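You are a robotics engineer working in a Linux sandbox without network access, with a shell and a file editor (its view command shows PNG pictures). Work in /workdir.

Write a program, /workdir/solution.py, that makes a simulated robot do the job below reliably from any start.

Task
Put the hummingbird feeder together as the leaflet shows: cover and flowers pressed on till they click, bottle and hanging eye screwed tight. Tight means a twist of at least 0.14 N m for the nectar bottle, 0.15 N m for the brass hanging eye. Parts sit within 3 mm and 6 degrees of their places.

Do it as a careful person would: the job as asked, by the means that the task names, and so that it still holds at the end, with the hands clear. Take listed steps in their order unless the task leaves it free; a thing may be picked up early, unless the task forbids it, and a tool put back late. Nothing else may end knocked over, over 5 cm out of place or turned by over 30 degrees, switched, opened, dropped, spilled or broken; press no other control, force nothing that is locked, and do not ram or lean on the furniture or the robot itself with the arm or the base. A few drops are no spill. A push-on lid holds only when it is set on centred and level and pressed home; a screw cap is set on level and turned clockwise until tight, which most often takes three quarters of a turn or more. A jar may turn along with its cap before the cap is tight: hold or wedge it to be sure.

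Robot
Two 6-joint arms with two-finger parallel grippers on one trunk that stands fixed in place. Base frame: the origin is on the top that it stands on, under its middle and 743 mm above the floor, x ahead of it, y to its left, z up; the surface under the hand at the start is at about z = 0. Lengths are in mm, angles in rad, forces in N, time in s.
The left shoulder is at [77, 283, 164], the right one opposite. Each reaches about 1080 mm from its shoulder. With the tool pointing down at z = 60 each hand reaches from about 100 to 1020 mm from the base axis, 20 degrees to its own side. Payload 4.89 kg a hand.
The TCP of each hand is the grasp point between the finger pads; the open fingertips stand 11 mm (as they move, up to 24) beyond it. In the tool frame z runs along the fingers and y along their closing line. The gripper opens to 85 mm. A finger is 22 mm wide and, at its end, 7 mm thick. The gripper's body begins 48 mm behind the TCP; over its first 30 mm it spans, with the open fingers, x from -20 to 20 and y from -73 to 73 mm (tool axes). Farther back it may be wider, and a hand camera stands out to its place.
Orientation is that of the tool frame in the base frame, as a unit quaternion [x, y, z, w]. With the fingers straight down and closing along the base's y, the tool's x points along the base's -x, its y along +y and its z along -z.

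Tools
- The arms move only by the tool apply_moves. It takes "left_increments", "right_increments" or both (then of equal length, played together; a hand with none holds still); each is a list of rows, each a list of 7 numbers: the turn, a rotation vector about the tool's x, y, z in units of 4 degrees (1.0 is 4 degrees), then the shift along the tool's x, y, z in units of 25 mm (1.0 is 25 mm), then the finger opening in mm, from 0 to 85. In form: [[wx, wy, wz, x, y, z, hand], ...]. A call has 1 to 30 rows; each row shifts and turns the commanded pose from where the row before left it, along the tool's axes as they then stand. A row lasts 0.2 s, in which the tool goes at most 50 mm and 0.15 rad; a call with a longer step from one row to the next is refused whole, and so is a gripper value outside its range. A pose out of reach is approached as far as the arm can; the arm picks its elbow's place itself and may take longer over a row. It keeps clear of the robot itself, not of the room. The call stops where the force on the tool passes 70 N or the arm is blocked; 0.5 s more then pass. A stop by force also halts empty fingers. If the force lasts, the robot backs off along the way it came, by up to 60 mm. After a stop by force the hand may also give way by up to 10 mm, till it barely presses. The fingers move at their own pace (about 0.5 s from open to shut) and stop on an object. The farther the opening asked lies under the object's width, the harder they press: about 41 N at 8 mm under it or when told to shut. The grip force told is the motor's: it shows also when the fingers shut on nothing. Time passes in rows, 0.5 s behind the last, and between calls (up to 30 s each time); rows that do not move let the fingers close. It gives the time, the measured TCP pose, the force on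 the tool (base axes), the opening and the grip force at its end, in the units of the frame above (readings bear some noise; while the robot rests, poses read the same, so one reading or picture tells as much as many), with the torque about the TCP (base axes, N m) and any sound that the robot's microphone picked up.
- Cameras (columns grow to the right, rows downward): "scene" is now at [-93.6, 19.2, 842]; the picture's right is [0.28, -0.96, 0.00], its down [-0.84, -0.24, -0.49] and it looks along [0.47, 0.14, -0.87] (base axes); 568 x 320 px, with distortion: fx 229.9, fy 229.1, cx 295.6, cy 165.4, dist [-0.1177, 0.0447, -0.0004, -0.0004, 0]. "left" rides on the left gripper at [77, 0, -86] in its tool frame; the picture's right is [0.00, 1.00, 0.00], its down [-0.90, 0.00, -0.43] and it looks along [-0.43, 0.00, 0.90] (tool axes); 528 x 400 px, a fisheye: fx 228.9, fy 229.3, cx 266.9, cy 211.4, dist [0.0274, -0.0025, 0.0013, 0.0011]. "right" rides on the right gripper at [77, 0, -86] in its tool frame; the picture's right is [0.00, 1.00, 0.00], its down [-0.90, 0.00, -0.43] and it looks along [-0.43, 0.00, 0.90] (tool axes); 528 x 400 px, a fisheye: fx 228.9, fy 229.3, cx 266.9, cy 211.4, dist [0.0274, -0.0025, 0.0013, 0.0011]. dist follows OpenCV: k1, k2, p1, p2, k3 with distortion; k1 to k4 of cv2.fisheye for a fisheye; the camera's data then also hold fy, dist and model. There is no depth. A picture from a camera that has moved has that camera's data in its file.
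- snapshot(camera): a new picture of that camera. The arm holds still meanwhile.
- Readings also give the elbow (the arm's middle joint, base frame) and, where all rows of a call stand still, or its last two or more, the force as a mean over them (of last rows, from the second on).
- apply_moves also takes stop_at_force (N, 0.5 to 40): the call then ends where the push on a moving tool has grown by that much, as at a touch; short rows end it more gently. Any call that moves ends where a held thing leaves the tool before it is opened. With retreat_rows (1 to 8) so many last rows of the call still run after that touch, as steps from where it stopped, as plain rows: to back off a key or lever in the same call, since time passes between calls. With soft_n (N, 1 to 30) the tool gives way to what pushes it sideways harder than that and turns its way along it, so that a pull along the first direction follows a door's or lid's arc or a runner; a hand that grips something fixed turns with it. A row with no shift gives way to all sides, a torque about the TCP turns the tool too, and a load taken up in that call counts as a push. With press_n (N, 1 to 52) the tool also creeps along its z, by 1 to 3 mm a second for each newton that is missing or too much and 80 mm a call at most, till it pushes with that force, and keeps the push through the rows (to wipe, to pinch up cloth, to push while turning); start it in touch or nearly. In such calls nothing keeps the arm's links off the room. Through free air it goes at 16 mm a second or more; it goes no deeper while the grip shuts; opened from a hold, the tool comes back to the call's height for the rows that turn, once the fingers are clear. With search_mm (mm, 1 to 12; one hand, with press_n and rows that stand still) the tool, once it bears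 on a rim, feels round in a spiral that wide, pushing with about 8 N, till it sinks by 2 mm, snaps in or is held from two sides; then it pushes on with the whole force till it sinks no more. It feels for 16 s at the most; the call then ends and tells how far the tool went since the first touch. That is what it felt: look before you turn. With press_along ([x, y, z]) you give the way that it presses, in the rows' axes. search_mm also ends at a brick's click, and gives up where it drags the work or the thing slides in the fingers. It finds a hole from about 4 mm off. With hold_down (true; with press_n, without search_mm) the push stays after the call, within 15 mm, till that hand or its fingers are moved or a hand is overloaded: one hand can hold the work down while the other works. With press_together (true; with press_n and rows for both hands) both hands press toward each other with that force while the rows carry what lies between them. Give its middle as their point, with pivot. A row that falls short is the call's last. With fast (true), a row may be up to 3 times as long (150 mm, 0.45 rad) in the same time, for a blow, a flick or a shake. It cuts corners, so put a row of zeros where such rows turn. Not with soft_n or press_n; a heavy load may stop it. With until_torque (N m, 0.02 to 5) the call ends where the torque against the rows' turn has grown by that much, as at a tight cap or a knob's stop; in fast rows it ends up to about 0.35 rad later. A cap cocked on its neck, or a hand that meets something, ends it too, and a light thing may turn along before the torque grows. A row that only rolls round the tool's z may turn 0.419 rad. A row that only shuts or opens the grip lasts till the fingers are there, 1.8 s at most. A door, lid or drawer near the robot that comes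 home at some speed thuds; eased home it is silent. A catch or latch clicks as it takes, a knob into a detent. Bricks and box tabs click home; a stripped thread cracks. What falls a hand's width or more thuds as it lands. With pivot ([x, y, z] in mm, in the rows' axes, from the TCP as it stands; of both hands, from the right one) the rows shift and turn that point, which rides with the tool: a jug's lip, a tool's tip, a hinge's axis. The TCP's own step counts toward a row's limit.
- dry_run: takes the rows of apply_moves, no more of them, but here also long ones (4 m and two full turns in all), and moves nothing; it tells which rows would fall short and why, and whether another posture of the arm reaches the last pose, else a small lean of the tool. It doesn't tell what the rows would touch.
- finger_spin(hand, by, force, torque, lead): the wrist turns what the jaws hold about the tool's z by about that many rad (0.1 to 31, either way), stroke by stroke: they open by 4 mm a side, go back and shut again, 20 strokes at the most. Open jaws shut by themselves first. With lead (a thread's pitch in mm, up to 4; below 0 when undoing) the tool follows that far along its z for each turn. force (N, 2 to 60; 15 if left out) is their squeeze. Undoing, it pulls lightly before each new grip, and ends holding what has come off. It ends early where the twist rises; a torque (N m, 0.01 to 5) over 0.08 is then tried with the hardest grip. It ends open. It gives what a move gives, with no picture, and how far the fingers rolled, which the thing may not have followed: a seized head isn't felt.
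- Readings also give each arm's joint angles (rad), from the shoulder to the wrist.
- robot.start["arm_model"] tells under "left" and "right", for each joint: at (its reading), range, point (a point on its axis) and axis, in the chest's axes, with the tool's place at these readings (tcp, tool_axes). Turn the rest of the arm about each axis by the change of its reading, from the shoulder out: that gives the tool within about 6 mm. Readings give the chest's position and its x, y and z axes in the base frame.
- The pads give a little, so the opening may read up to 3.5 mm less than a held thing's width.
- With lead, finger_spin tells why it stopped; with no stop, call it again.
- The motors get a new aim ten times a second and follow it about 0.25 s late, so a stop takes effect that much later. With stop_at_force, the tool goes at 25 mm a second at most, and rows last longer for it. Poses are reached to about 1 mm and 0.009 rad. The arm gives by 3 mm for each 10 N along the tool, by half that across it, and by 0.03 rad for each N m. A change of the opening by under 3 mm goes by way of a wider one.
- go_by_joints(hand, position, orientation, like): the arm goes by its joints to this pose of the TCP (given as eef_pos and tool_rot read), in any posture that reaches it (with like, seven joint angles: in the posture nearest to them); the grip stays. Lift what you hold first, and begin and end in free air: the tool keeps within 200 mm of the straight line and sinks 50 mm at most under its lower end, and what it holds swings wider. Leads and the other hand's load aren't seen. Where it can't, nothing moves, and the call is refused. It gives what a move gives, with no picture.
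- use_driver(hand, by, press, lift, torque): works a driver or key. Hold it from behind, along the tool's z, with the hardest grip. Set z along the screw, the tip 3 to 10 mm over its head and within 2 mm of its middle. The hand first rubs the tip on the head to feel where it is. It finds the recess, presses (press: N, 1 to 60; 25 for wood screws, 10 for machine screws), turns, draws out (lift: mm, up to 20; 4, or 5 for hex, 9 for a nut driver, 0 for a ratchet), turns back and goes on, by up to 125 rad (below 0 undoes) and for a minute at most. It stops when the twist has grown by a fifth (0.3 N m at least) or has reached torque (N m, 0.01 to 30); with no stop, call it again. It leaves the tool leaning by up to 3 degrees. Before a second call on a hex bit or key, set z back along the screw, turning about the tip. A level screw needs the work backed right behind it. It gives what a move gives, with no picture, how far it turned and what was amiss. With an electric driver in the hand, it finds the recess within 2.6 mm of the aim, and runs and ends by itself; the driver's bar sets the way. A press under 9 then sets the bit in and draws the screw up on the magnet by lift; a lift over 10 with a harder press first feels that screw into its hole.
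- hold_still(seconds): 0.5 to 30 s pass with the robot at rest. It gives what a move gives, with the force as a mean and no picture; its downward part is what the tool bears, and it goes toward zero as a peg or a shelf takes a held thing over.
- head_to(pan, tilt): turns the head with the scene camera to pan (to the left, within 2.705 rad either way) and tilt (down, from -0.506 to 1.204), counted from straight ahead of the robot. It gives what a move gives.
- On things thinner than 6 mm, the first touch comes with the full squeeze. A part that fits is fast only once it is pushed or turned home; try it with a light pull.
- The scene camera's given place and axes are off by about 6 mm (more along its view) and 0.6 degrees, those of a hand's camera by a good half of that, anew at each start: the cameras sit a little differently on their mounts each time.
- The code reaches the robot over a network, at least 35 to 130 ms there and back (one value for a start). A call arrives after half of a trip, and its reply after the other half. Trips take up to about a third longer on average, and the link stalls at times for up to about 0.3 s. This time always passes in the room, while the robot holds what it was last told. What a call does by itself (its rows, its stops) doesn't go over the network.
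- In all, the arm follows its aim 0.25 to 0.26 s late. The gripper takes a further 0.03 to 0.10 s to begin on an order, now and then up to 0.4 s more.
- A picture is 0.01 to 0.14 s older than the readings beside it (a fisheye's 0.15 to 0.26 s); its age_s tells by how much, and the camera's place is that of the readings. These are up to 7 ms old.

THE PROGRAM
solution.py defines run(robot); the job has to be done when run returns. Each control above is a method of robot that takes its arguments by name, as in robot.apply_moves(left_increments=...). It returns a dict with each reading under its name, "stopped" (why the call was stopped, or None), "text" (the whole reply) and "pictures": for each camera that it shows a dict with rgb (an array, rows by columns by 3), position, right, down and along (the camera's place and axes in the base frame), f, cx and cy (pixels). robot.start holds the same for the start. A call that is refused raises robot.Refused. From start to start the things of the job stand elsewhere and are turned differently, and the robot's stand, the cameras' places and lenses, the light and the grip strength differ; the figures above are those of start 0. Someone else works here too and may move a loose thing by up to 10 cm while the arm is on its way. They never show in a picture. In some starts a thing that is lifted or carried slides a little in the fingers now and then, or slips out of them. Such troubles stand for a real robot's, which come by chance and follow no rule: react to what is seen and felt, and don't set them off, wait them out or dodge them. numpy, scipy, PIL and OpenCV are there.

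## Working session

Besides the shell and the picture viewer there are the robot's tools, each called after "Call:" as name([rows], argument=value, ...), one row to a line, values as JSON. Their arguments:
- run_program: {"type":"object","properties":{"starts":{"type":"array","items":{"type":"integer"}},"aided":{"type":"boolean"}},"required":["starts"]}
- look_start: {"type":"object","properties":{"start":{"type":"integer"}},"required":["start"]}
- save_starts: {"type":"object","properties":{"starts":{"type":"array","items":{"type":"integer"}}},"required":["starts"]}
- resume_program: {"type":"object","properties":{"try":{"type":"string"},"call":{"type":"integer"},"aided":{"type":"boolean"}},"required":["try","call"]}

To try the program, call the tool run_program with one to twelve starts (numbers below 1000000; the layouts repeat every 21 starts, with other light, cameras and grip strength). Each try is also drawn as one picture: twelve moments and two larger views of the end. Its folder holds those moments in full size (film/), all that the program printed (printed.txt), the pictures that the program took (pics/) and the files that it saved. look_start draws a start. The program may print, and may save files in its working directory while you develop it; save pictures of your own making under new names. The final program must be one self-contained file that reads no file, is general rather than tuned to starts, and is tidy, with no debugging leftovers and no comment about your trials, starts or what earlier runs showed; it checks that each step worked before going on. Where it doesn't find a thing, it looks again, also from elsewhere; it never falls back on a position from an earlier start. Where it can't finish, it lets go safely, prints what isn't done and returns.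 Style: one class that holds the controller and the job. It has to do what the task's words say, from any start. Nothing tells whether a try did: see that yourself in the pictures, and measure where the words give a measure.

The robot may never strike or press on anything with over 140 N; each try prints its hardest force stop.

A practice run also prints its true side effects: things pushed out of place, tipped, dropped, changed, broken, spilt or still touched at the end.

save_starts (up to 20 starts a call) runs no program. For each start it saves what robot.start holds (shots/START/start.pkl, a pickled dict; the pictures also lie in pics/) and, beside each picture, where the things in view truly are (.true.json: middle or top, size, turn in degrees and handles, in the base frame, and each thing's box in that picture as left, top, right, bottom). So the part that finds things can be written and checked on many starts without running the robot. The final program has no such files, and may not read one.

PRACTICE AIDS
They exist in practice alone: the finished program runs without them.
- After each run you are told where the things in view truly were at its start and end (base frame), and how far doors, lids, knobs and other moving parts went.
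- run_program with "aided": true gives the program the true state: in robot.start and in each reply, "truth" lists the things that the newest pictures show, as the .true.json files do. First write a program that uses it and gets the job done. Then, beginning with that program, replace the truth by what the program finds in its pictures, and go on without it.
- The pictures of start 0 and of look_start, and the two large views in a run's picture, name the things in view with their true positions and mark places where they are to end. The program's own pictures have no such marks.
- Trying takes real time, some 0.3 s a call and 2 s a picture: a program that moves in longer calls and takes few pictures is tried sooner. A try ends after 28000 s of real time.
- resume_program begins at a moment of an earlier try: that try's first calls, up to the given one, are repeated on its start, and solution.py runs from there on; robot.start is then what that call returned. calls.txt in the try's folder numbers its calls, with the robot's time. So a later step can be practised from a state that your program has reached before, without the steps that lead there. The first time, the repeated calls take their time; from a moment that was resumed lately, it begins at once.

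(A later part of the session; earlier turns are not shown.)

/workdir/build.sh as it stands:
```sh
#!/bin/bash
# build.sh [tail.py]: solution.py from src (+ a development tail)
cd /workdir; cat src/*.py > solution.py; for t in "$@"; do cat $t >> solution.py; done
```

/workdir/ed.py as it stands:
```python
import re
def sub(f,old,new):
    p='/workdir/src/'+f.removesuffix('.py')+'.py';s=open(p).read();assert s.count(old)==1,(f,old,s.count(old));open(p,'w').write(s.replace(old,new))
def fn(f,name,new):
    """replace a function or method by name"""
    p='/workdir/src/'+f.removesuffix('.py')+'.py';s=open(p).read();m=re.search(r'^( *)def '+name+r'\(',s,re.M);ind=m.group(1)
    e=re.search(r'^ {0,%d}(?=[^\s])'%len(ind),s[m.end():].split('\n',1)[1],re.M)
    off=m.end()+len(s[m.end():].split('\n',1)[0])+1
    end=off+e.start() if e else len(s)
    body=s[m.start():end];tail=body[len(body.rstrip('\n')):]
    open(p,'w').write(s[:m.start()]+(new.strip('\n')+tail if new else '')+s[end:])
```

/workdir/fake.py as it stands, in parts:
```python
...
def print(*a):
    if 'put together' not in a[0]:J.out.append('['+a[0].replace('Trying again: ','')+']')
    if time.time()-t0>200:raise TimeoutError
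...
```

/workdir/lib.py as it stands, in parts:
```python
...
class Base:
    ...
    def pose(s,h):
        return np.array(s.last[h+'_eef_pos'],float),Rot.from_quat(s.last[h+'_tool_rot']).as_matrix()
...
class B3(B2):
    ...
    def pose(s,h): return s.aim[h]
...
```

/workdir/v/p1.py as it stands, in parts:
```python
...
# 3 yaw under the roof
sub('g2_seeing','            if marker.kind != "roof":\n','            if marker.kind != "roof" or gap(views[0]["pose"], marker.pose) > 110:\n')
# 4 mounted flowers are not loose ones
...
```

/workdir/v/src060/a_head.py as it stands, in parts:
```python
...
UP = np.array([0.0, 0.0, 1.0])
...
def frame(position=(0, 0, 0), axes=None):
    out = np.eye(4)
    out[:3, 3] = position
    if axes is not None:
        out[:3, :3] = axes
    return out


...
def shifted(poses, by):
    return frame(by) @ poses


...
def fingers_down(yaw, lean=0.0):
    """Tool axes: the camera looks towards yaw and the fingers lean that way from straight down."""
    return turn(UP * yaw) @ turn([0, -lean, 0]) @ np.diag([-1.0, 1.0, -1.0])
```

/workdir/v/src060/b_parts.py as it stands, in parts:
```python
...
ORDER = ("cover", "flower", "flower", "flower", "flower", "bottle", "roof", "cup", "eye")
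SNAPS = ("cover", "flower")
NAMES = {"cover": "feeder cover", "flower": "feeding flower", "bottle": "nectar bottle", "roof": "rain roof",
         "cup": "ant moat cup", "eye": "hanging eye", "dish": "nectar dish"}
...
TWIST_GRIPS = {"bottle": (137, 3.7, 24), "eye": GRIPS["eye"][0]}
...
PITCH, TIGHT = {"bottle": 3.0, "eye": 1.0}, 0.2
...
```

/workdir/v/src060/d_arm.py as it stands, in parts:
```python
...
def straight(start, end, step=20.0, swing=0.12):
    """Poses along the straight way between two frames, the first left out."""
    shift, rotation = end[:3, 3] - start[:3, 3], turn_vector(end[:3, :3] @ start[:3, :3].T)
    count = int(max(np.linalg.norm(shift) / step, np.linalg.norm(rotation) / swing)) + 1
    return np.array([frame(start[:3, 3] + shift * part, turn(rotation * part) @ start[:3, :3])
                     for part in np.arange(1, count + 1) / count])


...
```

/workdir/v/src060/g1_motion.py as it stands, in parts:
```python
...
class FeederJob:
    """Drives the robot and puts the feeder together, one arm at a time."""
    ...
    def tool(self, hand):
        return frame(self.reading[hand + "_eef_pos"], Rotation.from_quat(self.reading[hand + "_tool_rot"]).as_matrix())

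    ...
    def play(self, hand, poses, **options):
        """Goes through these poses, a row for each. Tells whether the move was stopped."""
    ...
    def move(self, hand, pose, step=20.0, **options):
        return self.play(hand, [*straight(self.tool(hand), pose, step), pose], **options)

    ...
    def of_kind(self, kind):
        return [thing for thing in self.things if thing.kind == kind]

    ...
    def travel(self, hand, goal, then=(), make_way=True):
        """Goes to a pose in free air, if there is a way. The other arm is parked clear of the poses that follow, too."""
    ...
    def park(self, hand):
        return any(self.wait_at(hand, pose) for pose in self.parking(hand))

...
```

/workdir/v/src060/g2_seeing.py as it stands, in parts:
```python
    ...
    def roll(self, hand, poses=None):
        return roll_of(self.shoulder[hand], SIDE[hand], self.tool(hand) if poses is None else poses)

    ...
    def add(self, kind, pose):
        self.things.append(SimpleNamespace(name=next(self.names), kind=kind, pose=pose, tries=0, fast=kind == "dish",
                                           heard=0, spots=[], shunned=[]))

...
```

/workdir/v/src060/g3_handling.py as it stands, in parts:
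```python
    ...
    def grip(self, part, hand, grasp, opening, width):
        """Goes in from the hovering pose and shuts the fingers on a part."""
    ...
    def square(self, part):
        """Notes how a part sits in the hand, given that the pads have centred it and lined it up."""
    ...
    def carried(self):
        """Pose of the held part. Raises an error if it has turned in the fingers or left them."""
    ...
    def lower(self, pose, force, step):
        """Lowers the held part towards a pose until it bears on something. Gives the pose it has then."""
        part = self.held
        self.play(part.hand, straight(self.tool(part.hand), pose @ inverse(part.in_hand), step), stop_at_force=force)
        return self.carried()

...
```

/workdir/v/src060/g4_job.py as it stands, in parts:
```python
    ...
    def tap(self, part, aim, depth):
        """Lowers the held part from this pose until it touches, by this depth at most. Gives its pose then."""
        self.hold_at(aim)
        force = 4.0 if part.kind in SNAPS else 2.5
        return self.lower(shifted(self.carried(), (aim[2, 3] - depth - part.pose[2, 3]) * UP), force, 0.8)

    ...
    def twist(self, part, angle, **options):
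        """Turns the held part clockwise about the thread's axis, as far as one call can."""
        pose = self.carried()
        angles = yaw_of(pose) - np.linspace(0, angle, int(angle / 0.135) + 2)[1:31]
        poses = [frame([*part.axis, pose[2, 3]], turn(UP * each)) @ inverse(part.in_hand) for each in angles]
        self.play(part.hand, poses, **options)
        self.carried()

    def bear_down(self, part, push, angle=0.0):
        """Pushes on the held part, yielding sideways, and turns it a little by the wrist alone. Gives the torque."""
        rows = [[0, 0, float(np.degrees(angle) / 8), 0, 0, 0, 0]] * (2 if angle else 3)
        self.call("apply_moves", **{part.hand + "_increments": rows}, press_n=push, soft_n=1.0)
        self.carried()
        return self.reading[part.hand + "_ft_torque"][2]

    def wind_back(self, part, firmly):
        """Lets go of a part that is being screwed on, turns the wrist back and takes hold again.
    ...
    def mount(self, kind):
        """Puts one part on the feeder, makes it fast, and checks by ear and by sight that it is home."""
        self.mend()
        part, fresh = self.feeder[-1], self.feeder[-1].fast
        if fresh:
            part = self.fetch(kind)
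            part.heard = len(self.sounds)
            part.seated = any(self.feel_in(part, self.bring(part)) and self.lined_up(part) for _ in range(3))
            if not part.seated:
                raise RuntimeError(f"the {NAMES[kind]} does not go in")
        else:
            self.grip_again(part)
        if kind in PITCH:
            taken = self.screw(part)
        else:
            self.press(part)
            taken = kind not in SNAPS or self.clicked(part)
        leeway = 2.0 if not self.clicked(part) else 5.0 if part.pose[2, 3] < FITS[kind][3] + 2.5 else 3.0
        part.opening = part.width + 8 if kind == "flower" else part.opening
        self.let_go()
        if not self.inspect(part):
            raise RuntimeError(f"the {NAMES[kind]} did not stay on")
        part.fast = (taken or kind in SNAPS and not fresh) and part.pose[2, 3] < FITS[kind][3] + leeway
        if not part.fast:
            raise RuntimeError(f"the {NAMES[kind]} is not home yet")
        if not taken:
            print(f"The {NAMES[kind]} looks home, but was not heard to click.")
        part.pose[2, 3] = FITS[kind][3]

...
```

```bash
cd /workdir && sed -n 55,75p src/b_parts.py && python3 - <<'E'
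exec(open('ed.py').read())
fn('g4_job','screw','''
    def stroke(self, part):
        """Turns the held part as far as the wrist goes. Tells whether it resisted or came to the end of its thread."""
        angle, left = self.roll(part.hand) + 2.75, EYE_THREAD + part.slack - part.turned
        if part.slack:
            self.twist(part, min(angle, left), until_torque=0.06)
        else:
            self.twist(part, angle, until_torque=0.08, press_n=2.5)
        return bool(self.reading["stopped"] or part.slack and left < angle)

    def screw(self, part):
        """Turns the held part, stroke by stroke until it resists and then in short steps. Tells whether it got tight.

        A push from above keeps the dish from turning along. The turning ends at once if a snap joint springs open.
        """
        hand, torques, limit = part.hand, [], part.turned + 2 * np.pi * (2 + 6 / PITCH[part.kind])
        self.square(part)
        part.level, part.slack = self.carried()[2, 3], 0.0
        for _ in range(80):
            before = self.roll(hand)
            if part.turned > limit or len(torques) >= 30 or self.sounds.count("pop") > self.mended:
                break
            if before < -2.5 or torques and part.slack or part.grip[2] != TWIST_GRIPS[part.kind][0]:
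                self.wind_back(part, bool(torques) or part.kind != "eye" or part.turned > EYE_THREAD)
            elif torques:
                torques.append(self.bear_down(part, 4.0 + 0.15 * max(len(torques) - 12, 0), 0.06))
            else:
                torques = [0.0] * self.stroke(part)
            part.turned += max(before - self.roll(hand), 0)
            torque = sum(sorted(torques[-6:])[-3:]) / 3
            if torque > TIGHT:
                print(f"The {NAMES[part.kind]} holds against {torque:.2f} N m.")
                return True
            if len(torques) > 4 and np.mean(torques[-4:]) < 0.05:
                torques = []
        return False
''')
sub('g4_job','part.heard = len(self.sounds)','part.heard, part.turned = len(self.sounds), 0.0')
sub('g2_seeing','heard=0, spots','heard=0, turned=0.0, spots')
sub('g4_job','''        force = 4.0 if part.kind in SNAPS else 2.5
        return self.lower(shifted(self.carried(), (aim[2, 3] - depth - part.pose[2, 3]) * UP), force, 0.8)''','''        force, step = 4.0 if part.kind in SNAPS else 2.5, 0.36 if part.kind == "eye" else 0.8
        return self.lower(shifted(self.carried(), (aim[2, 3] - depth - part.pose[2, 3]) * UP), force, step)''')
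E
```

```text
}
LEAFLET, LEAFLET_SLOPE = np.array([210.0, 96.5, 265.0]), 0.53
ORDER = ("cover", "flower", "flower", "flower", "flower", "bottle", "roof", "cup", "eye")
SNAPS = ("cover", "flower")
NAMES = {"cover": "feeder cover", "flower": "feeding flower", "bottle": "nectar bottle", "roof": "rain roof",
         "cup": "ant moat cup", "eye": "hanging eye", "dish": "nectar dish"}
# Grips on a standing and on a lying part: the height on its axis, how far the fingertips may pass it, the width there.
GRIPS = {"cover": [(20, 7, 39)], "flower": [(16.5, 5, 27), (15, 5, 27)], "bottle": [(158, 16, 5.5), (100, 12, 52)],
         "roof": [(28.5, 5.5, 26)], "cup": [(22, 11, 48), (20, 8, 47)], "eye": [(29.5, 11.5, 6), (4.5, 5, 22)]}
TWIST_GRIPS = {"bottle": (137, 3.7, 24), "eye": GRIPS["eye"][0]}
# Height of a part's foot when it misses and bears on the rim, how far it sinks when it finds its way in,
# how far off it may be for that, and the height of its foot when it is home.
FITS = {"cover": (30, 4, 2.5, 23), "flower": (34, 4, 2.2, 25), "bottle": (50, 6, 1.3, 34), "roof": (208, 6, 1.2, 156),
        "cup": (226, 6, 1.0, 191.5), "eye": (226, 2.4, 0.9, 219.5)}
PITCH, TIGHT = {"bottle": 3.0, "eye": 1.0}, 0.2
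ROD_SLIDE = 40.0  # how far the bottle's rod can slide through the fingers
CELL, BORDER = 0.25, 30.0


@functools.cache
def distance_table(kind, bulky):
```

```bash
cd /workdir && python3 - <<'E'
exec(open('ed.py').read())
sub('b_parts','"bottle": (50, 6, 1.3, 34)','"bottle": (50, 5, 1.3, 34)')
sub('b_parts','ROD_SLIDE = 40.0','EYE_THREAD = 25.3  # how far the eye turns from the start of its thread until it bears on the cup\nROD_SLIDE = 40.0')
E
awk 'length>128' src/*.py; cat > x18.py <<'E'
ORDER_ALL=ORDER
class Short(Dev):
    def mount(self,kind):
        if kind!='flower':super().mount(kind)
    def at_turn_of(self,part):return super().at_turn_of(part)+self.of_kind('flower')
Dev=Short
E
rm -f log.txt; ./build.sh x2.py x18.py
```

```text
(no output)
```

Call:
run_program(starts=[401,405,413,414,423,304,317,300,354,421,416,418], aided=true)

```text
start 401: the program ran to its end; ended at 618 s after 356 calls; force stops 0; side effects: none; picture: runs/062_start401/film.png
truly, at the start (base frame, mm): nectar dish middle [359.0, 152.0, 15.0], turned -81.0 degrees; copper rain roof middle [367.0, 554.0, 18.0], turned -164.0 degrees; ant moat cup middle [190.0, 421.0, 14.0], turned -55.0 degrees; feeder cover middle [305.0, 340.0, 14.0], turned -90.0 degrees; feeding flower middle [200.0, 157.0, 10.0], turned -130.0 degrees; feeding flower middle [402.0, -126.0, 10.0], turned 47.0 degrees; feeding flower middle [195.0, -129.0, 10.0], turned 12.0 degrees; feeding flower middle [267.0, -180.0, 10.0], turned -69.0 degrees; nectar bottle middle [497.0, -6.0, 96.0], turned -38.0 degrees; brass hanging eye middle [444.0, 291.0, 23.0], turned 80.0 degrees; leaflet middle [629.0, 366.0, 133.0], turned -105.0 degrees; drying block middle [305.0, -65.0, 10.0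], turned -90.0 degrees
truly, at the end (base frame, mm): nectar dish middle [362.0, 170.0, 15.0], turned -113.0 degrees; copper rain roof middle [363.0, 170.0, 174.0], turned 93.0 degrees; ant moat cup middle [363.0, 170.0, 205.0], turned -102.0 degrees; feeder cover middle [362.0, 171.0, 37.0], turned -113.0 degrees; feeding flower middle [200.0, 157.0, 10.0], turned -130.0 degrees; feeding flower middle [402.0, -126.0, 10.0], turned 47.0 degrees; feeding flower middle [195.0, -129.0, 10.0], turned 12.0 degrees; feeding flower middle [267.0, -180.0, 10.0], turned -69.0 degrees; nectar bottle middle [362.0, 171.0, 130.0], turned 103.0 degrees; brass hanging eye middle [362.0, 170.0, 242.0], turned -110.0 degrees
Trying again: the fingers did not shut on the ant moat cup
The nectar bottle holds against 0.22 N m.
The hanging eye holds against 0.22 N m.
The feeder is put together.

start 405: the program ran to its end; ended at 595 s after 357 calls; force stops 0; side effects: none; picture: runs/062_start405/film.png
truly, at the start (base frame, mm): nectar dish middle [364.0, 110.0, 15.0], turned -78.0 degrees; copper rain roof middle [206.0, 526.0, 18.0], turned 104.0 degrees; ant moat cup middle [274.0, 286.0, 14.0], turned -104.0 degrees; feeder cover middle [437.0, 369.0, 14.0], turned -166.0 degrees; feeding flower middle [209.0, 241.0, 10.0], turned -107.0 degrees; feeding flower middle [202.0, -103.0, 10.0], turned 71.0 degrees; feeding flower middle [419.0, -78.0, 10.0], turned 133.0 degrees; feeding flower middle [399.0, -138.0, 10.0], turned 84.0 degrees; nectar bottle middle [156.0, 108.0, 96.0], turned -128.0 degrees; brass hanging eye middle [191.0, 183.0, 23.0], turned -167.0 degrees; drying block middle [305.0, -115.0, 10.0], turned -90.0 degrees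; leaflet middle [669.0, 291.0, 133.0], turned -81.0 degrees
truly, at the end (base frame, mm): nectar dish middle [364.0, 114.0, 15.0], turned -96.0 degrees; copper rain roof middle [365.0, 114.0, 174.0], turned -24.0 degrees; ant moat cup middle [365.0, 115.0, 205.0], turned -145.0 degrees; feeder cover middle [364.0, 114.0, 37.0], turned 174.0 degrees; feeding flower middle [209.0, 241.0, 10.0], turned -107.0 degrees; feeding flower middle [202.0, -103.0, 10.0], turned 71.0 degrees; feeding flower middle [419.0, -78.0, 10.0], turned 133.0 degrees; feeding flower middle [399.0, -138.0, 10.0], turned 84.0 degrees; nectar bottle middle [364.0, 114.0, 130.0], turned -14.0 degrees; brass hanging eye middle [365.0, 114.0, 242.0], turned -21.0 degrees
Trying again: the fingers did not shut on the rain roof
The nectar bottle holds against 0.22 N m.
The hanging eye holds against 0.22 N m.
The feeder is put together.

start 413: the program ran to its end; ended at 524 s after 314 calls; force stops 0; side effects: none; picture: runs/062_start413/film.png
truly, at the start (base frame, mm): nectar dish middle [253.0, 121.0, 15.0], turned 44.0 degrees; copper rain roof middle [-108.0, -119.0, 18.0], turned -65.0 degrees; ant moat cup middle [96.0, -238.0, 14.0], turned 167.0 degrees; feeder cover middle [153.0, -80.0, 14.0], turned -43.0 degrees; feeding flower middle [321.0, 361.0, 10.0], turned -142.0 degrees; feeding flower middle [494.0, 334.0, 10.0], turned -127.0 degrees; feeding flower middle [182.0, 250.0, 10.0], turned -121.0 degrees; feeding flower middle [332.0, 4.0, 10.0], turned 106.0 degrees; nectar bottle middle [463.0, 81.0, 96.0], turned 166.0 degrees; brass hanging eye middle [117.0, 21.0, 23.0], turned 53.0 degrees; drying block middle [396.0, 262.0, 10.0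], turned 45.0 degrees
truly, at the end (base frame, mm): nectar dish middle [242.0, 123.0, 15.0], turned 26.0 degrees; copper rain roof middle [241.0, 124.0, 174.0], turned -119.0 degrees; ant moat cup middle [241.0, 124.0, 205.0], turned -111.0 degrees; feeder cover middle [241.0, 123.0, 37.0], turned -64.0 degrees; feeding flower middle [321.0, 361.0, 10.0], turned -142.0 degrees; feeding flower middle [494.0, 334.0, 10.0], turned -127.0 degrees; feeding flower middle [182.0, 250.0, 10.0], turned -121.0 degrees; feeding flower middle [332.0, 4.0, 10.0], turned 106.0 degrees; nectar bottle middle [241.0, 123.0, 130.0], turned -45.0 degrees; brass hanging eye middle [241.0, 123.0, 242.0], turned 166.0 degrees
The nectar bottle holds against 0.20 N m.
The hanging eye holds against 0.21 N m.
The feeder is put together.

start 414: the program ran to its end; ended at 502 s after 307 calls; force stops 0; side effects: none; picture: runs/062_start414/film.png
truly, at the start (base frame, mm): nectar dish middle [260.0, 30.0, 15.0], turned 142.0 degrees; copper rain roof middle [-163.0, -289.0, 18.0], turned 141.0 degrees; ant moat cup middle [233.0, -179.0, 14.0], turned 33.0 degrees; feeder cover middle [78.0, -121.0, 14.0], turned 45.0 degrees; feeding flower middle [525.0, 138.0, 10.0], turned 14.0 degrees; feeding flower middle [319.0, 206.0, 10.0], turned 98.0 degrees; feeding flower middle [361.0, 251.0, 10.0], turned 118.0 degrees; feeding flower middle [298.0, 274.0, 10.0], turned 75.0 degrees; nectar bottle middle [422.0, -68.0, 96.0], turned 32.0 degrees; brass hanging eye middle [107.0, -11.0, 23.0], turned 148.0 degrees; drying block middle [407.0, 189.0, 10.0], turned 44.0 degrees
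truly, at the end (base frame, mm): nectar dish middle [253.0, 32.0, 15.0], turned 124.0 degrees; copper rain roof middle [253.0, 32.0, 174.0], turned 82.0 degrees; ant moat cup middle [254.0, 32.0, 205.0], turned 48.0 degrees; feeder cover middle [253.0, 32.0, 37.0], turned 34.0 degrees; feeding flower middle [525.0, 138.0, 10.0], turned 14.0 degrees; feeding flower middle [319.0, 206.0, 10.0], turned 98.0 degrees; feeding flower middle [361.0, 251.0, 10.0], turned 118.0 degrees; feeding flower middle [298.0, 274.0, 10.0], turned 75.0 degrees; nectar bottle middle [253.0, 32.0, 130.0], turned -173.0 degrees; brass hanging eye middle [253.0, 32.0, 242.0], turned 158.0 degrees
The nectar bottle holds against 0.23 N m.
The hanging eye holds against 0.21 N m.
The feeder is put together.

start 423: the program ran to its end; ended at 608 s after 356 calls; force stops 0; side effects: none; picture: runs/062_start423/film.png
truly, at the start (base frame, mm): nectar dish middle [330.0, 32.0, 15.0], turned 3.0 degrees; copper rain roof middle [299.0, 528.0, 18.0], turned -56.0 degrees; ant moat cup middle [247.0, 348.0, 14.0], turned -88.0 degrees; feeder cover middle [136.0, 231.0, 14.0], turned -84.0 degrees; feeding flower middle [372.0, 163.0, 10.0], turned 178.0 degrees; feeding flower middle [176.0, 45.0, 10.0], turned 141.0 degrees; feeding flower middle [152.0, 106.0, 10.0], turned -40.0 degrees; feeding flower middle [148.0, -35.0, 10.0], turned -62.0 degrees; nectar bottle middle [221.0, -193.0, 96.0], turned 52.0 degrees; brass hanging eye middle [389.0, 242.0, 23.0], turned -149.0 degrees; leaflet middle [611.0, 308.0, 133.0], turned -97.0 degrees; drying block middle [308.0, -186.0, 10.0], turned -113.0 degrees
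truly, at the end (base frame, mm): nectar dish middle [328.0, 28.0, 15.0], turned -24.0 degrees; copper rain roof middle [327.0, 28.0, 174.0], turned -157.0 degrees; ant moat cup middle [328.0, 28.0, 205.0], turned -117.0 degrees; feeder cover middle [328.0, 28.0, 37.0], turned -114.0 degrees; feeding flower middle [372.0, 163.0, 10.0], turned 178.0 degrees; feeding flower middle [176.0, 45.0, 10.0], turned 141.0 degrees; feeding flower middle [152.0, 106.0, 10.0], turned -40.0 degrees; feeding flower middle [148.0, -35.0, 10.0], turned -62.0 degrees; nectar bottle middle [328.0, 28.0, 130.0], turned -137.0 degrees; brass hanging eye middle [328.0, 28.0, 242.0], turned -87.0 degrees
The nectar bottle holds against 0.20 N m.
The hanging eye holds against 0.20 N m.
The feeder is put together.

start 304: the program ran to its end; ended at 552 s after 326 calls; force stops 0; side effects: none; picture: runs/062_start304/film.png
truly, at the start (base frame, mm): nectar dish middle [334.0, 184.0, 15.0], turned -88.0 degrees; copper rain roof middle [342.0, 637.0, 18.0], turned -108.0 degrees; ant moat cup middle [93.0, 264.0, 14.0], turned 38.0 degrees; feeder cover middle [244.0, 430.0, 14.0], turned -172.0 degrees; feeding flower middle [195.0, 95.0, 10.0], turned 39.0 degrees; feeding flower middle [203.0, 28.0, 10.0], turned -101.0 degrees; feeding flower middle [452.0, 48.0, 10.0], turned -74.0 degrees; feeding flower middle [200.0, -57.0, 10.0], turned -150.0 degrees; nectar bottle middle [363.0, -217.0, 96.0], turned 151.0 degrees; brass hanging eye middle [387.0, 339.0, 23.0], turned -180.0 degrees; drying block middle [333.0, -104.0, 10.0], turned -101.0 degrees
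truly, at the end (base frame, mm): nectar dish middle [335.0, 186.0, 15.0], turned -110.0 degrees; copper rain roof middle [336.0, 186.0, 174.0], turned 156.0 degrees; ant moat cup middle [335.0, 186.0, 205.0], turned 16.0 degrees; feeder cover middle [335.0, 186.0, 37.0], turned 160.0 degrees; feeding flower middle [195.0, 95.0, 10.0], turned 39.0 degrees; feeding flower middle [203.0, 28.0, 10.0], turned -101.0 degrees; feeding flower middle [452.0, 48.0, 10.0], turned -74.0 degrees; feeding flower middle [200.0, -57.0, 10.0], turned -150.0 degrees; nectar bottle middle [335.0, 186.0, 130.0], turned -46.0 degrees; brass hanging eye middle [336.0, 186.0, 242.0], turned 42.0 degrees
The nectar bottle holds against 0.22 N m.
The hanging eye holds against 0.21 N m.
The feeder is put together.

start 317: the program ran to its end; ended at 572 s after 335 calls; force stops 0; side effects: none; picture: runs/062_start317/film.png
truly, at the start (base frame, mm): nectar dish middle [358.0, 152.0, 15.0], turned -81.0 degrees; copper rain roof middle [366.0, 554.0, 18.0], turned -164.0 degrees; ant moat cup middle [190.0, 421.0, 14.0], turned -55.0 degrees; feeder cover middle [305.0, 340.0, 14.0], turned -90.0 degrees; feeding flower middle [200.0, 157.0, 10.0], turned -130.0 degrees; feeding flower middle [402.0, -126.0, 10.0], turned 47.0 degrees; feeding flower middle [195.0, -129.0, 10.0], turned 12.0 degrees; feeding flower middle [267.0, -180.0, 10.0], turned -69.0 degrees; nectar bottle middle [497.0, -6.0, 96.0], turned -38.0 degrees; brass hanging eye middle [444.0, 291.0, 23.0], turned 80.0 degrees; leaflet middle [629.0, 366.0, 133.0], turned -105.0 degrees; drying block middle [305.0, -65.0, 10.0], turned -90.0 degrees
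truly, at the end (base frame, mm): nectar dish middle [357.0, 153.0, 15.0], turned -100.0 degrees; copper rain roof middle [357.0, 153.0, 174.0], turned 104.0 degrees; ant moat cup middle [358.0, 154.0, 205.0], turned -87.0 degrees; feeder cover middle [357.0, 153.0, 37.0], turned -100.0 degrees; feeding flower middle [200.0, 157.0, 10.0], turned -130.0 degrees; feeding flower middle [402.0, -126.0, 10.0], turned 47.0 degrees; feeding flower middle [195.0, -129.0, 10.0], turned 12.0 degrees; feeding flower middle [267.0, -180.0, 10.0], turned -69.0 degrees; nectar bottle middle [357.0, 153.0, 130.0], turned 116.0 degrees; brass hanging eye middle [357.0, 153.0, 242.0], turned -82.0 degrees
The nectar bottle holds against 0.20 N m.
The hanging eye holds against 0.21 N m.
The feeder is put together.

start 300: the program ran to its end; ended at 554 s after 322 calls; force stops 0; side effects: none; picture: runs/062_start300/film.png
truly, at the start (base frame, mm): nectar dish middle [364.0, 110.0, 15.0], turned -78.0 degrees; copper rain roof middle [206.0, 526.0, 18.0], turned 104.0 degrees; ant moat cup middle [274.0, 286.0, 14.0], turned -104.0 degrees; feeder cover middle [437.0, 369.0, 14.0], turned -166.0 degrees; feeding flower middle [209.0, 241.0, 10.0], turned -107.0 degrees; feeding flower middle [202.0, -103.0, 10.0], turned 71.0 degrees; feeding flower middle [419.0, -78.0, 10.0], turned 133.0 degrees; feeding flower middle [399.0, -138.0, 10.0], turned 84.0 degrees; nectar bottle middle [156.0, 108.0, 96.0], turned -128.0 degrees; brass hanging eye middle [191.0, 183.0, 23.0], turned -167.0 degrees; leaflet middle [669.0, 291.0, 133.0], turned -81.0 degrees; drying block middle [305.0, -115.0, 10.0], turned -90.0 degrees
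truly, at the end (base frame, mm): nectar dish middle [358.0, 109.0, 15.0], turned -93.0 degrees; copper rain roof middle [358.0, 111.0, 174.0], turned 16.0 degrees; ant moat cup middle [358.0, 110.0, 205.0], turned -134.0 degrees; feeder cover middle [358.0, 110.0, 37.0], turned 177.0 degrees; feeding flower middle [209.0, 241.0, 10.0], turned -107.0 degrees; feeding flower middle [202.0, -103.0, 10.0], turned 71.0 degrees; feeding flower middle [419.0, -78.0, 10.0], turned 133.0 degrees; feeding flower middle [399.0, -138.0, 10.0], turned 84.0 degrees; nectar bottle middle [358.0, 110.0, 130.0], turned -8.0 degrees; brass hanging eye middle [359.0, 110.0, 242.0], turned -27.0 degrees
The nectar bottle holds against 0.20 N m.
The hanging eye holds against 0.20 N m.
The feeder is put together.

start 354: the program ran to its end; ended at 486 s after 292 calls; force stops 0; side effects: none; picture: runs/062_start354/film.png
truly, at the start (base frame, mm): nectar dish middle [239.0, 29.0, 15.0], turned 41.0 degrees; copper rain roof middle [-82.0, -186.0, 18.0], turned -23.0 degrees; ant moat cup middle [292.0, -239.0, 14.0], turned -138.0 degrees; feeder cover middle [95.0, -106.0, 14.0], turned 43.0 degrees; feeding flower middle [385.0, 304.0, 10.0], turned 35.0 degrees; feeding flower middle [503.0, 103.0, 10.0], turned -86.0 degrees; feeding flower middle [273.0, 235.0, 10.0], turned 158.0 degrees; feeding flower middle [400.0, 65.0, 10.0], turned -73.0 degrees; nectar bottle middle [584.0, 211.0, 96.0], turned -131.0 degrees; brass hanging eye middle [97.0, 138.0, 23.0], turned -139.0 degrees; drying block middle [396.0, 204.0, 10.0], turned 46.0 degrees
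truly, at the end (base frame, mm): nectar dish middle [231.0, 28.0, 15.0], turned 9.0 degrees; copper rain roof middle [230.0, 28.0, 174.0], turned -61.0 degrees; ant moat cup middle [230.0, 29.0, 205.0], turned -102.0 degrees; feeder cover middle [231.0, 28.0, 37.0], turned 9.0 degrees; feeding flower middle [385.0, 304.0, 10.0], turned 35.0 degrees; feeding flower middle [503.0, 103.0, 10.0], turned -86.0 degrees; feeding flower middle [273.0, 235.0, 10.0], turned 158.0 degrees; feeding flower middle [400.0, 65.0, 10.0], turned -73.0 degrees; nectar bottle middle [231.0, 28.0, 130.0], turned -2.0 degrees; brass hanging eye middle [231.0, 28.0, 242.0], turned -19.0 degrees
The nectar bottle holds against 0.22 N m.
The hanging eye holds against 0.22 N m.
The feeder is put together.

start 421: the program ran to its end; ended at 667 s after 379 calls; force stops 0; side effects: none; picture: runs/062_start421/film.png
truly, at the start (base frame, mm): nectar dish middle [218.0, 139.0, 15.0], turned 179.0 degrees; copper rain roof middle [308.0, 609.0, 18.0], turned 80.0 degrees; ant moat cup middle [212.0, 277.0, 14.0], turned 3.0 degrees; feeder cover middle [306.0, 410.0, 14.0], turned -47.0 degrees; feeding flower middle [445.0, 243.0, 10.0], turned -92.0 degrees; feeding flower middle [186.0, -133.0, 10.0], turned 70.0 degrees; feeding flower middle [382.0, 113.0, 10.0], turned 125.0 degrees; feeding flower middle [376.0, -5.0, 12.0], turned 78.0 degrees; nectar bottle middle [459.0, -40.0, 96.0], turned 5.0 degrees; brass hanging eye middle [447.0, 461.0, 23.0], turned 96.0 degrees; leaflet middle [633.0, 449.0, 133.0], turned -108.0 degrees; drying block middle [297.0, -69.0, 10.0], turned -82.0 degrees
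truly, at the end (base frame, mm): nectar dish middle [215.0, 158.0, 15.0], turned 154.0 degrees; copper rain roof middle [216.0, 158.0, 174.0], turned -76.0 degrees; ant moat cup middle [216.0, 158.0, 205.0], turned -31.0 degrees; feeder cover middle [215.0, 158.0, 37.0], turned -117.0 degrees; feeding flower middle [445.0, 243.0, 10.0], turned -92.0 degrees; feeding flower middle [186.0, -133.0, 10.0], turned 70.0 degrees; feeding flower middle [382.0, 113.0, 10.0], turned 125.0 degrees; feeding flower middle [376.0, -5.0, 12.0], turned 78.0 degrees; nectar bottle middle [215.0, 158.0, 130.0], turned 159.0 degrees; brass hanging eye middle [216.0, 158.0, 242.0], turned 63.0 degrees
The nectar bottle holds against 0.21 N m.
Trying again: the fingers did not shut on the rain roof
Trying again: the hanging eye is not home yet
A snap joint has sprung open. Pressing it home again.
The hanging eye holds against 0.20 N m.
The feeder is put together.

start 416: the program ran to its end; ended at 559 s after 320 calls; force stops 0; side effects: none; picture: runs/062_start416/film.png
truly, at the start (base frame, mm): nectar dish middle [302.0, 158.0, 15.0], turned 87.0 degrees; copper rain roof middle [210.0, 519.0, 18.0], turned 4.0 degrees; ant moat cup middle [122.0, 187.0, 14.0], turned 113.0 degrees; feeder cover middle [305.0, 341.0, 14.0], turned 84.0 degrees; feeding flower middle [323.0, -192.0, 10.0], turned 43.0 degrees; feeding flower middle [420.0, -23.0, 10.0], turned -159.0 degrees; feeding flower middle [202.0, -183.0, 10.0], turned -62.0 degrees; feeding flower middle [205.0, -63.0, 10.0], turned -54.0 degrees; nectar bottle middle [454.0, 169.0, 96.0], turned 53.0 degrees; brass hanging eye middle [329.0, 480.0, 23.0], turned -139.0 degrees; leaflet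 middle [587.0, 459.0, 133.0], turned -96.0 degrees; drying block middle [305.0, -65.0, 10.0], turned -90.0 degrees
truly, at the end (base frame, mm): nectar dish middle [300.0, 161.0, 15.0], turned 68.0 degrees; copper rain roof middle [299.0, 161.0, 174.0], turned -79.0 degrees; ant moat cup middle [300.0, 161.0, 205.0], turned 87.0 degrees; feeder cover middle [300.0, 161.0, 37.0], turned 68.0 degrees; feeding flower middle [323.0, -192.0, 10.0], turned 43.0 degrees; feeding flower middle [420.0, -23.0, 10.0], turned -159.0 degrees; feeding flower middle [202.0, -183.0, 10.0], turned -62.0 degrees; feeding flower middle [205.0, -63.0, 10.0], turned -54.0 degrees; nectar bottle middle [300.0, 161.0, 130.0], turned -164.0 degrees; brass hanging eye middle [299.0, 160.0, 242.0], turned -94.0 degrees
The nectar bottle holds against 0.24 N m.
The hanging eye holds against 0.21 N m.
The feeder is put together.

start 418: the program ran to its end; ended at 577 s after 344 calls; force stops 0; side effects: none; picture: runs/062_start418/film.png
truly, at the start (base frame, mm): nectar dish middle [317.0, 170.0, 15.0], turned -89.0 degrees; copper rain roof middle [267.0, 649.0, 18.0], turned -145.0 degrees; ant moat cup middle [160.0, 346.0, 14.0], turned -108.0 degrees; feeder cover middle [302.0, 395.0, 14.0], turned 100.0 degrees; feeding flower middle [191.0, 145.0, 10.0], turned -157.0 degrees; feeding flower middle [406.0, -102.0, 10.0], turned 111.0 degrees; feeding flower middle [253.0, -214.0, 10.0], turned -2.0 degrees; feeding flower middle [403.0, 22.0, 10.0], turned -81.0 degrees; nectar bottle middle [159.0, -49.0, 96.0], turned 163.0 degrees; brass hanging eye middle [444.0, 445.0, 23.0], turned -30.0 degrees; leaflet middle [663.0, 373.0, 133.0],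 turned -95.0 degrees; drying block middle [305.0, -65.0, 10.0], turned -90.0 degrees
truly, at the end (base frame, mm): nectar dish middle [317.0, 166.0, 15.0], turned -112.0 degrees; copper rain roof middle [316.0, 166.0, 174.0], turned 96.0 degrees; ant moat cup middle [317.0, 166.0, 205.0], turned -153.0 degrees; feeder cover middle [317.0, 166.0, 37.0], turned 67.0 degrees; feeding flower middle [191.0, 145.0, 10.0], turned -157.0 degrees; feeding flower middle [406.0, -102.0, 10.0], turned 111.0 degrees; feeding flower middle [253.0, -214.0, 10.0], turned -2.0 degrees; feeding flower middle [403.0, 22.0, 10.0], turned -81.0 degrees; nectar bottle middle [317.0, 166.0, 130.0], turned -83.0 degrees; brass hanging eye middle [317.0, 167.0, 242.0], turned 80.0 degrees
The nectar bottle holds against 0.20 N m.
The hanging eye holds against 0.22 N m.
The feeder is put together.
```

```bash
cd /workdir
sed -n '/GRIP eye/,$p' runs/062_start421/log.txt | cut -c1-130 | sed 's/ r[0-9]* c/ c/' | grep -B16 -A5 "pop"; cat > an.py <<'E'
import glob,re,sys
for run in sorted(glob.glob(f'runs/{sys.argv[1]}_*')):
  out=[]
  for kind in ('bottle','eye'):
    L=open(run+'/log.txt').read().split('FEEL '+kind)[-1].split('INSPECT '+kind)[0].split('\n');taps=[];n=0;o=[]
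    for l in L[1:]:
        m=re.search(r'low f2.5 \(\S+ \S+ (\S+)\) (stop)? \(\S+ \S+ (\S+)\)',l)
        if m:taps.append(f'{m[1]}{"s" if m[2] else ""}/{m[3]}')
        if 'pop' in l:o.append('POP')
        f=re.search(r'feeder True .* moved([\d.]+)',l)
        if f and float(f[1])>2.5:o.append('m'+f[1])
        m=re.search(r' tw (\S+) roll(\S+) T(\S+)',l)
        if m and kind=='eye':
            if m[1]=='0.06':o.append(m[3].replace('0.',''))
            elif float(m[1])>0:o.append(('.' if 3<float(m[1])<3.3 else m[1][:3])+'S'*('stop' in l))
    out+=taps[-2:]+o+['|']
  print(run[14:],' '.join(out))
E
python3 an.py 062
```

```text
445s c258 p42 GRIP eye left w6.1 lean0 roll1.2 (-0.2 0.0 13.1)
452s c262 p43  held eye shift (-0.1 -0.1 -0.3) deg (0.0 -0.0 -0.0) err(-0.2 0.4 -1.0) t0 dyaw0
452s c262 p43  feeder True (219.3 139.0) moved1.0 err(0.3 0.0 -0.6) t0 dyaw-0 rod(218.4 139.5)
454s c263 p43 FEEL eye (218.4 139.5 219.5)
461s c267 p43   low f2.5 (222.1 138.8 226.6) stop (0.3 -0.3 -1.1)
469s c272 p43 HEARD ['pop']
469s c272 p43   low f2.5 (218.4 138.9 223.5) stop (-0.5 0.1 -2.9)
478s c277 p44  feeder True (219.4 139.8) moved0.8 err(1.4 1.8 -0.6) t0 dyaw-0 rod(218.4 140.3)
478s c277 p44 INSPECT eye True 3.9 err(0.5 1.3 -1.0) t0 dyaw0 [('dish', 178.0), ('cover', -92.0)]
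Trying again: the hanging eye is not home yet
A snap joint has sprung open. Pressing it home again.
300 40.7s/-3.5 | 226.4s/1.2 223.1s/-1.2 5.2 1.2 . . . . . . 1.5 05 06 14 16 15 18 19 24 |
304 40.6/-3.5 | 224.1s/0.4 222.4s/0.2 5.3 1.3 . . . . . . 1.4 00 03 04 02 4.8 0.9 .S 08 06 12 07 09 21 19 23 |
317 42.1/-1.3 | 227.1s/0.0 224.1s/-0.2 5.4 1.3 . . . . . . 1.3S 09 06 13 16 21 20 16 22 |
354 42.1/-1.9 | 225.8s/0.4 222.8s/-0.7 5.3 1.3 . . . . . . 1.3 m4.0 06 07 10 12 17 18 19 21 27 |
401 41.9/-1.1 | 227.1s/0.8 224.0s/0.5 5.3 1.3 . . . . m7.9 . . m4.5 1.4 m3.2 02 03 06 07 4.8S 17 18 16 19 23 23 |
405 42.5/-1.4 | 225.4s/1.5 222.7s/-1.0 5.3 1.3 . . . . . . 1.4S 06 11 14 16 18 21 21 23 |
413 40.7s/-2.3 | 227.3s/0.4 224.0s/-0.9 5.2 1.2 . . . . . . 1.5S 05 10 05 12 10 11 17 23 22 |
414 41.5/-1.3 | 226.5s/-0.2 223.4s/-2.3 5.2 1.3 . . . . . . 1.4S m4.0 08 10 10 13 15 19 16 27 |
416 41.3/-1.3 | 225.4s/-0.1 222.1s/-0.7 5.3 1.3 m2.6 . . . . . . 1.4 06 07 14 12 19 19 20 23 |
418 42.6/-1.3 | 229.0s/-0.7 226.0s/-0.6 5.3 1.3 . . . . . . 1.3S 02 07 08 08 12 15 17 16 17 22 20 24 |
421 42.6/-2.4 | 226.6s/-1.1 223.5s/-2.9 POP |
423 40.6/-2.8 | 228.2s/-0.3 226.2s/0.1 5.3 1.3 . . . . . . 1.3 -03 01 -01 -01 4.9S 09 10 11 15 19 17 18 24 |
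```

```bash
cd /workdir && cat > x19.py <<'E'

def run(robot):
    J=FeederJob(robot);h='right'
    J.park('left');J.travel(h,frame([330,100,300],fingers_down(2.5)))
    for step,d,n in((.36,4.,14),(.8,4.,14),(.36,.5,16),(.36,1.,14)):
        E=[]
        for i in range(n):
            if d>2:J.move(h,shifted(J.tool(h),3*UP),6.)
            a=J.tool(h);J.play(h,straight(a,shifted(a,-d*UP),step),stop_at_force=2.5);E.append(J.tool(h)[2,3]-a[2,3]+d)
        print(step,d,f'{np.mean(E):.2f} sd {np.std(E):.2f}',' '.join(f'{e:.1f}' for e in E))
E
./build.sh x19.py
```

```text
(no output)
```

Call:
run_program(starts=[421,304], aided=true)

```text
start 421: the program ran to its end; ended at 140 s after 90 calls; force stops 0; side effects: none; picture: runs/063_start421/film.png
truly, at the start (base frame, mm): nectar dish middle [218.0, 139.0, 15.0], turned 179.0 degrees; copper rain roof middle [308.0, 609.0, 18.0], turned 80.0 degrees; ant moat cup middle [212.0, 277.0, 14.0], turned 3.0 degrees; feeder cover middle [306.0, 410.0, 14.0], turned -47.0 degrees; feeding flower middle [445.0, 243.0, 10.0], turned -92.0 degrees; feeding flower middle [186.0, -133.0, 10.0], turned 70.0 degrees; feeding flower middle [382.0, 113.0, 10.0], turned 125.0 degrees; feeding flower middle [376.0, -5.0, 12.0], turned 78.0 degrees; nectar bottle middle [459.0, -40.0, 96.0], turned 5.0 degrees; brass hanging eye middle [447.0, 461.0, 23.0], turned 96.0 degrees; leaflet middle [633.0, 449.0, 133.0], turned -108.0 degrees; drying block middle [297.0, -69.0, 10.0], turned -82.0 degrees
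truly, at the end (base frame, mm): nectar dish middle [218.0, 139.0, 15.0], turned 179.0 degrees; copper rain roof middle [308.0, 609.0, 18.0], turned 80.0 degrees; ant moat cup middle [212.0, 277.0, 14.0], turned 3.0 degrees; feeder cover middle [306.0, 410.0, 14.0], turned -47.0 degrees; feeding flower middle [445.0, 243.0, 10.0], turned -92.0 degrees; feeding flower middle [186.0, -133.0, 10.0], turned 70.0 degrees; feeding flower middle [382.0, 113.0, 10.0], turned 125.0 degrees; feeding flower middle [376.0, -5.0, 12.0], turned 78.0 degrees; nectar bottle middle [459.0, -40.0, 96.0], turned 5.0 degrees; brass hanging eye middle [447.0, 461.0, 23.0], turned 96.0 degrees; drying block middle [297.0, -69.0, 10.0], turned -82.0 degrees
0.36 4.0 0.76 sd 0.56 -0.2 1.8 0.6 1.4 0.8 0.3 0.5 0.7 1.7 0.8 0.5 1.2 0.5 0.1
0.8 4.0 -0.00 sd 0.60 -0.9 0.7 0.5 -0.8 -0.3 0.5 -0.2 0.2 0.0 -0.5 1.4 0.0 -0.3 -0.3
0.36 0.5 0.12 sd 0.61 -0.5 0.6 0.4 -0.5 0.5 -0.3 1.4 -0.6 0.6 -0.6 0.6 -0.7 0.5 -0.4 0.5 0.5
0.36 1.0 0.07 sd 0.66 -0.8 0.6 1.0 -0.1 -1.0 1.1 -0.7 0.1 -0.2 0.3 1.1 -0.4 0.1 -0.1

start 304: the program ran to its end; ended at 134 s after 90 calls; force stops 0; side effects: none; picture: runs/063_start304/film.png
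truly, at the start (base frame, mm): nectar dish middle [334.0, 184.0, 15.0], turned -88.0 degrees; copper rain roof middle [342.0, 637.0, 18.0], turned -108.0 degrees; ant moat cup middle [93.0, 264.0, 14.0], turned 38.0 degrees; feeder cover middle [244.0, 430.0, 14.0], turned -172.0 degrees; feeding flower middle [195.0, 95.0, 10.0], turned 39.0 degrees; feeding flower middle [203.0, 28.0, 10.0], turned -101.0 degrees; feeding flower middle [452.0, 48.0, 10.0], turned -74.0 degrees; feeding flower middle [200.0, -57.0, 10.0], turned -150.0 degrees; nectar bottle middle [363.0, -217.0, 96.0], turned 151.0 degrees; brass hanging eye middle [387.0, 339.0, 23.0], turned -180.0 degrees; drying block middle [333.0, -104.0, 10.0], turned -101.0 degrees
truly, at the end (base frame, mm): nectar dish middle [334.0, 184.0, 15.0], turned -88.0 degrees; copper rain roof middle [342.0, 637.0, 18.0], turned -108.0 degrees; ant moat cup middle [93.0, 264.0, 14.0], turned 38.0 degrees; feeder cover middle [244.0, 430.0, 14.0], turned -172.0 degrees; feeding flower middle [195.0, 95.0, 10.0], turned 39.0 degrees; feeding flower middle [203.0, 28.0, 10.0], turned -101.0 degrees; feeding flower middle [452.0, 48.0, 10.0], turned -74.0 degrees; feeding flower middle [200.0, -57.0, 10.0], turned -150.0 degrees; nectar bottle middle [363.0, -217.0, 96.0], turned 151.0 degrees; brass hanging eye middle [387.0, 339.0, 23.0], turned -180.0 degrees; drying block middle [333.0, -104.0, 10.0], turned -101.0 degrees
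0.36 4.0 0.55 sd 0.61 1.2 1.1 -0.6 0.9 0.6 -0.6 0.9 0.6 0.7 0.7 0.7 1.2 0.8 -0.5
0.8 4.0 -0.24 sd 0.49 -0.1 0.2 -0.4 -0.4 0.3 -0.2 -1.2 -0.7 -0.6 -0.3 -0.9 0.1 0.1 0.7
0.36 0.5 0.07 sd 0.50 0.5 -0.5 -0.4 -0.6 0.6 0.4 0.5 0.6 -0.6 0.4 -0.6 0.5 0.4 0.0 -0.6 0.5
0.36 1.0 0.06 sd 0.36 -0.2 0.1 0.0 0.1 -0.1 0.0 1.1 -0.1 -0.4 0.6 0.1 -0.3 -0.0 0.0
```

```bash
cd /workdir && cat build.sh && ./build.sh && awk 'length>128' src/*.py | wc -l && wc -l solution.py && diff solution.py v/solution_060.py
```

```text
#!/bin/bash
# build.sh [tail.py]: solution.py from src (+ a development tail)
cd /workdir; cat src/*.py > solution.py; for t in "$@"; do cat $t >> solution.py; done
0
1918 solution.py
150c150
< FITS = {"cover": (30, 4, 2.5, 23), "flower": (34, 4, 2.2, 25), "bottle": (50, 5, 1.3, 34), "roof": (208, 6, 1.2, 156),
---
> FITS = {"cover": (30, 4, 2.5, 23), "flower": (34, 4, 2.2, 25), "bottle": (50, 6, 1.3, 34), "roof": (208, 6, 1.2, 156),
153d152
< EYE_THREAD = 25.3  # how far the eye turns from the start of its thread until it bears on the cup
1031c1030
<                                            heard=0, turned=0.0, spots=[], shunned=[]))
---
>                                            heard=0, spots=[], shunned=[]))
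1630,1631c1629,1630
<         force, step = 4.0 if part.kind in SNAPS else 2.5, 0.36 if part.kind == "eye" else 0.8
<         return self.lower(shifted(self.carried(), (aim[2, 3] - depth - part.pose[2, 3]) * UP), force, step)
---
>         force = 4.0 if part.kind in SNAPS else 2.5
>         return self.lower(shifted(self.carried(), (aim[2, 3] - depth - part.pose[2, 3]) * UP), force, 0.8)
1734,1742d1732
<     def stroke(self, part):
<         """Turns the held part as far as the wrist goes. Tells whether it resisted or came to the end of its thread."""
<         angle, left = self.roll(part.hand) + 2.75, EYE_THREAD + part.slack - part.turned
<         if part.slack:
<             self.twist(part, min(angle, left), until_torque=0.06)
<         else:
<             self.twist(part, angle, until_torque=0.08, press_n=2.5)
<         return bool(self.reading["stopped"] or part.slack and left < angle)
< 
1748c1738
<         hand, torques, limit = part.hand, [], part.turned + 2 * np.pi * (2 + 6 / PITCH[part.kind])
---
>         hand, torques, turned = part.hand, [], 0.0
1751c1741
<         for _ in range(80):
---
>         while turned < 2 * np.pi * (2 + 6 / PITCH[part.kind]) and len(torques) < 30 and self.sounds.count("pop") == self.mended:
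1753,1754d1742
<             if part.turned > limit or len(torques) >= 30 or self.sounds.count("pop") > self.mended:
<                 break
1756c1744
<                 self.wind_back(part, bool(torques) or part.kind != "eye" or part.turned > EYE_THREAD)
---
>                 self.wind_back(part, bool(torques) or part.kind != "eye")
1760,1761c1748,1751
<                 torques = [0.0] * self.stroke(part)
<             part.turned += max(before - self.roll(hand), 0)
---
>                 options = dict(until_torque=0.06) if part.slack else dict(until_torque=0.08, press_n=2.5)
>                 self.twist(part, before + 2.75, **options)
>                 torques = [0.0] * bool(self.reading["stopped"] or part.slack and turned > 8 * np.pi)
>             turned += max(before - self.roll(hand), 0.06)
1838c1828
<             part.heard, part.turned = len(self.sounds), 0.0
---
>             part.heard = len(self.sounds)
```

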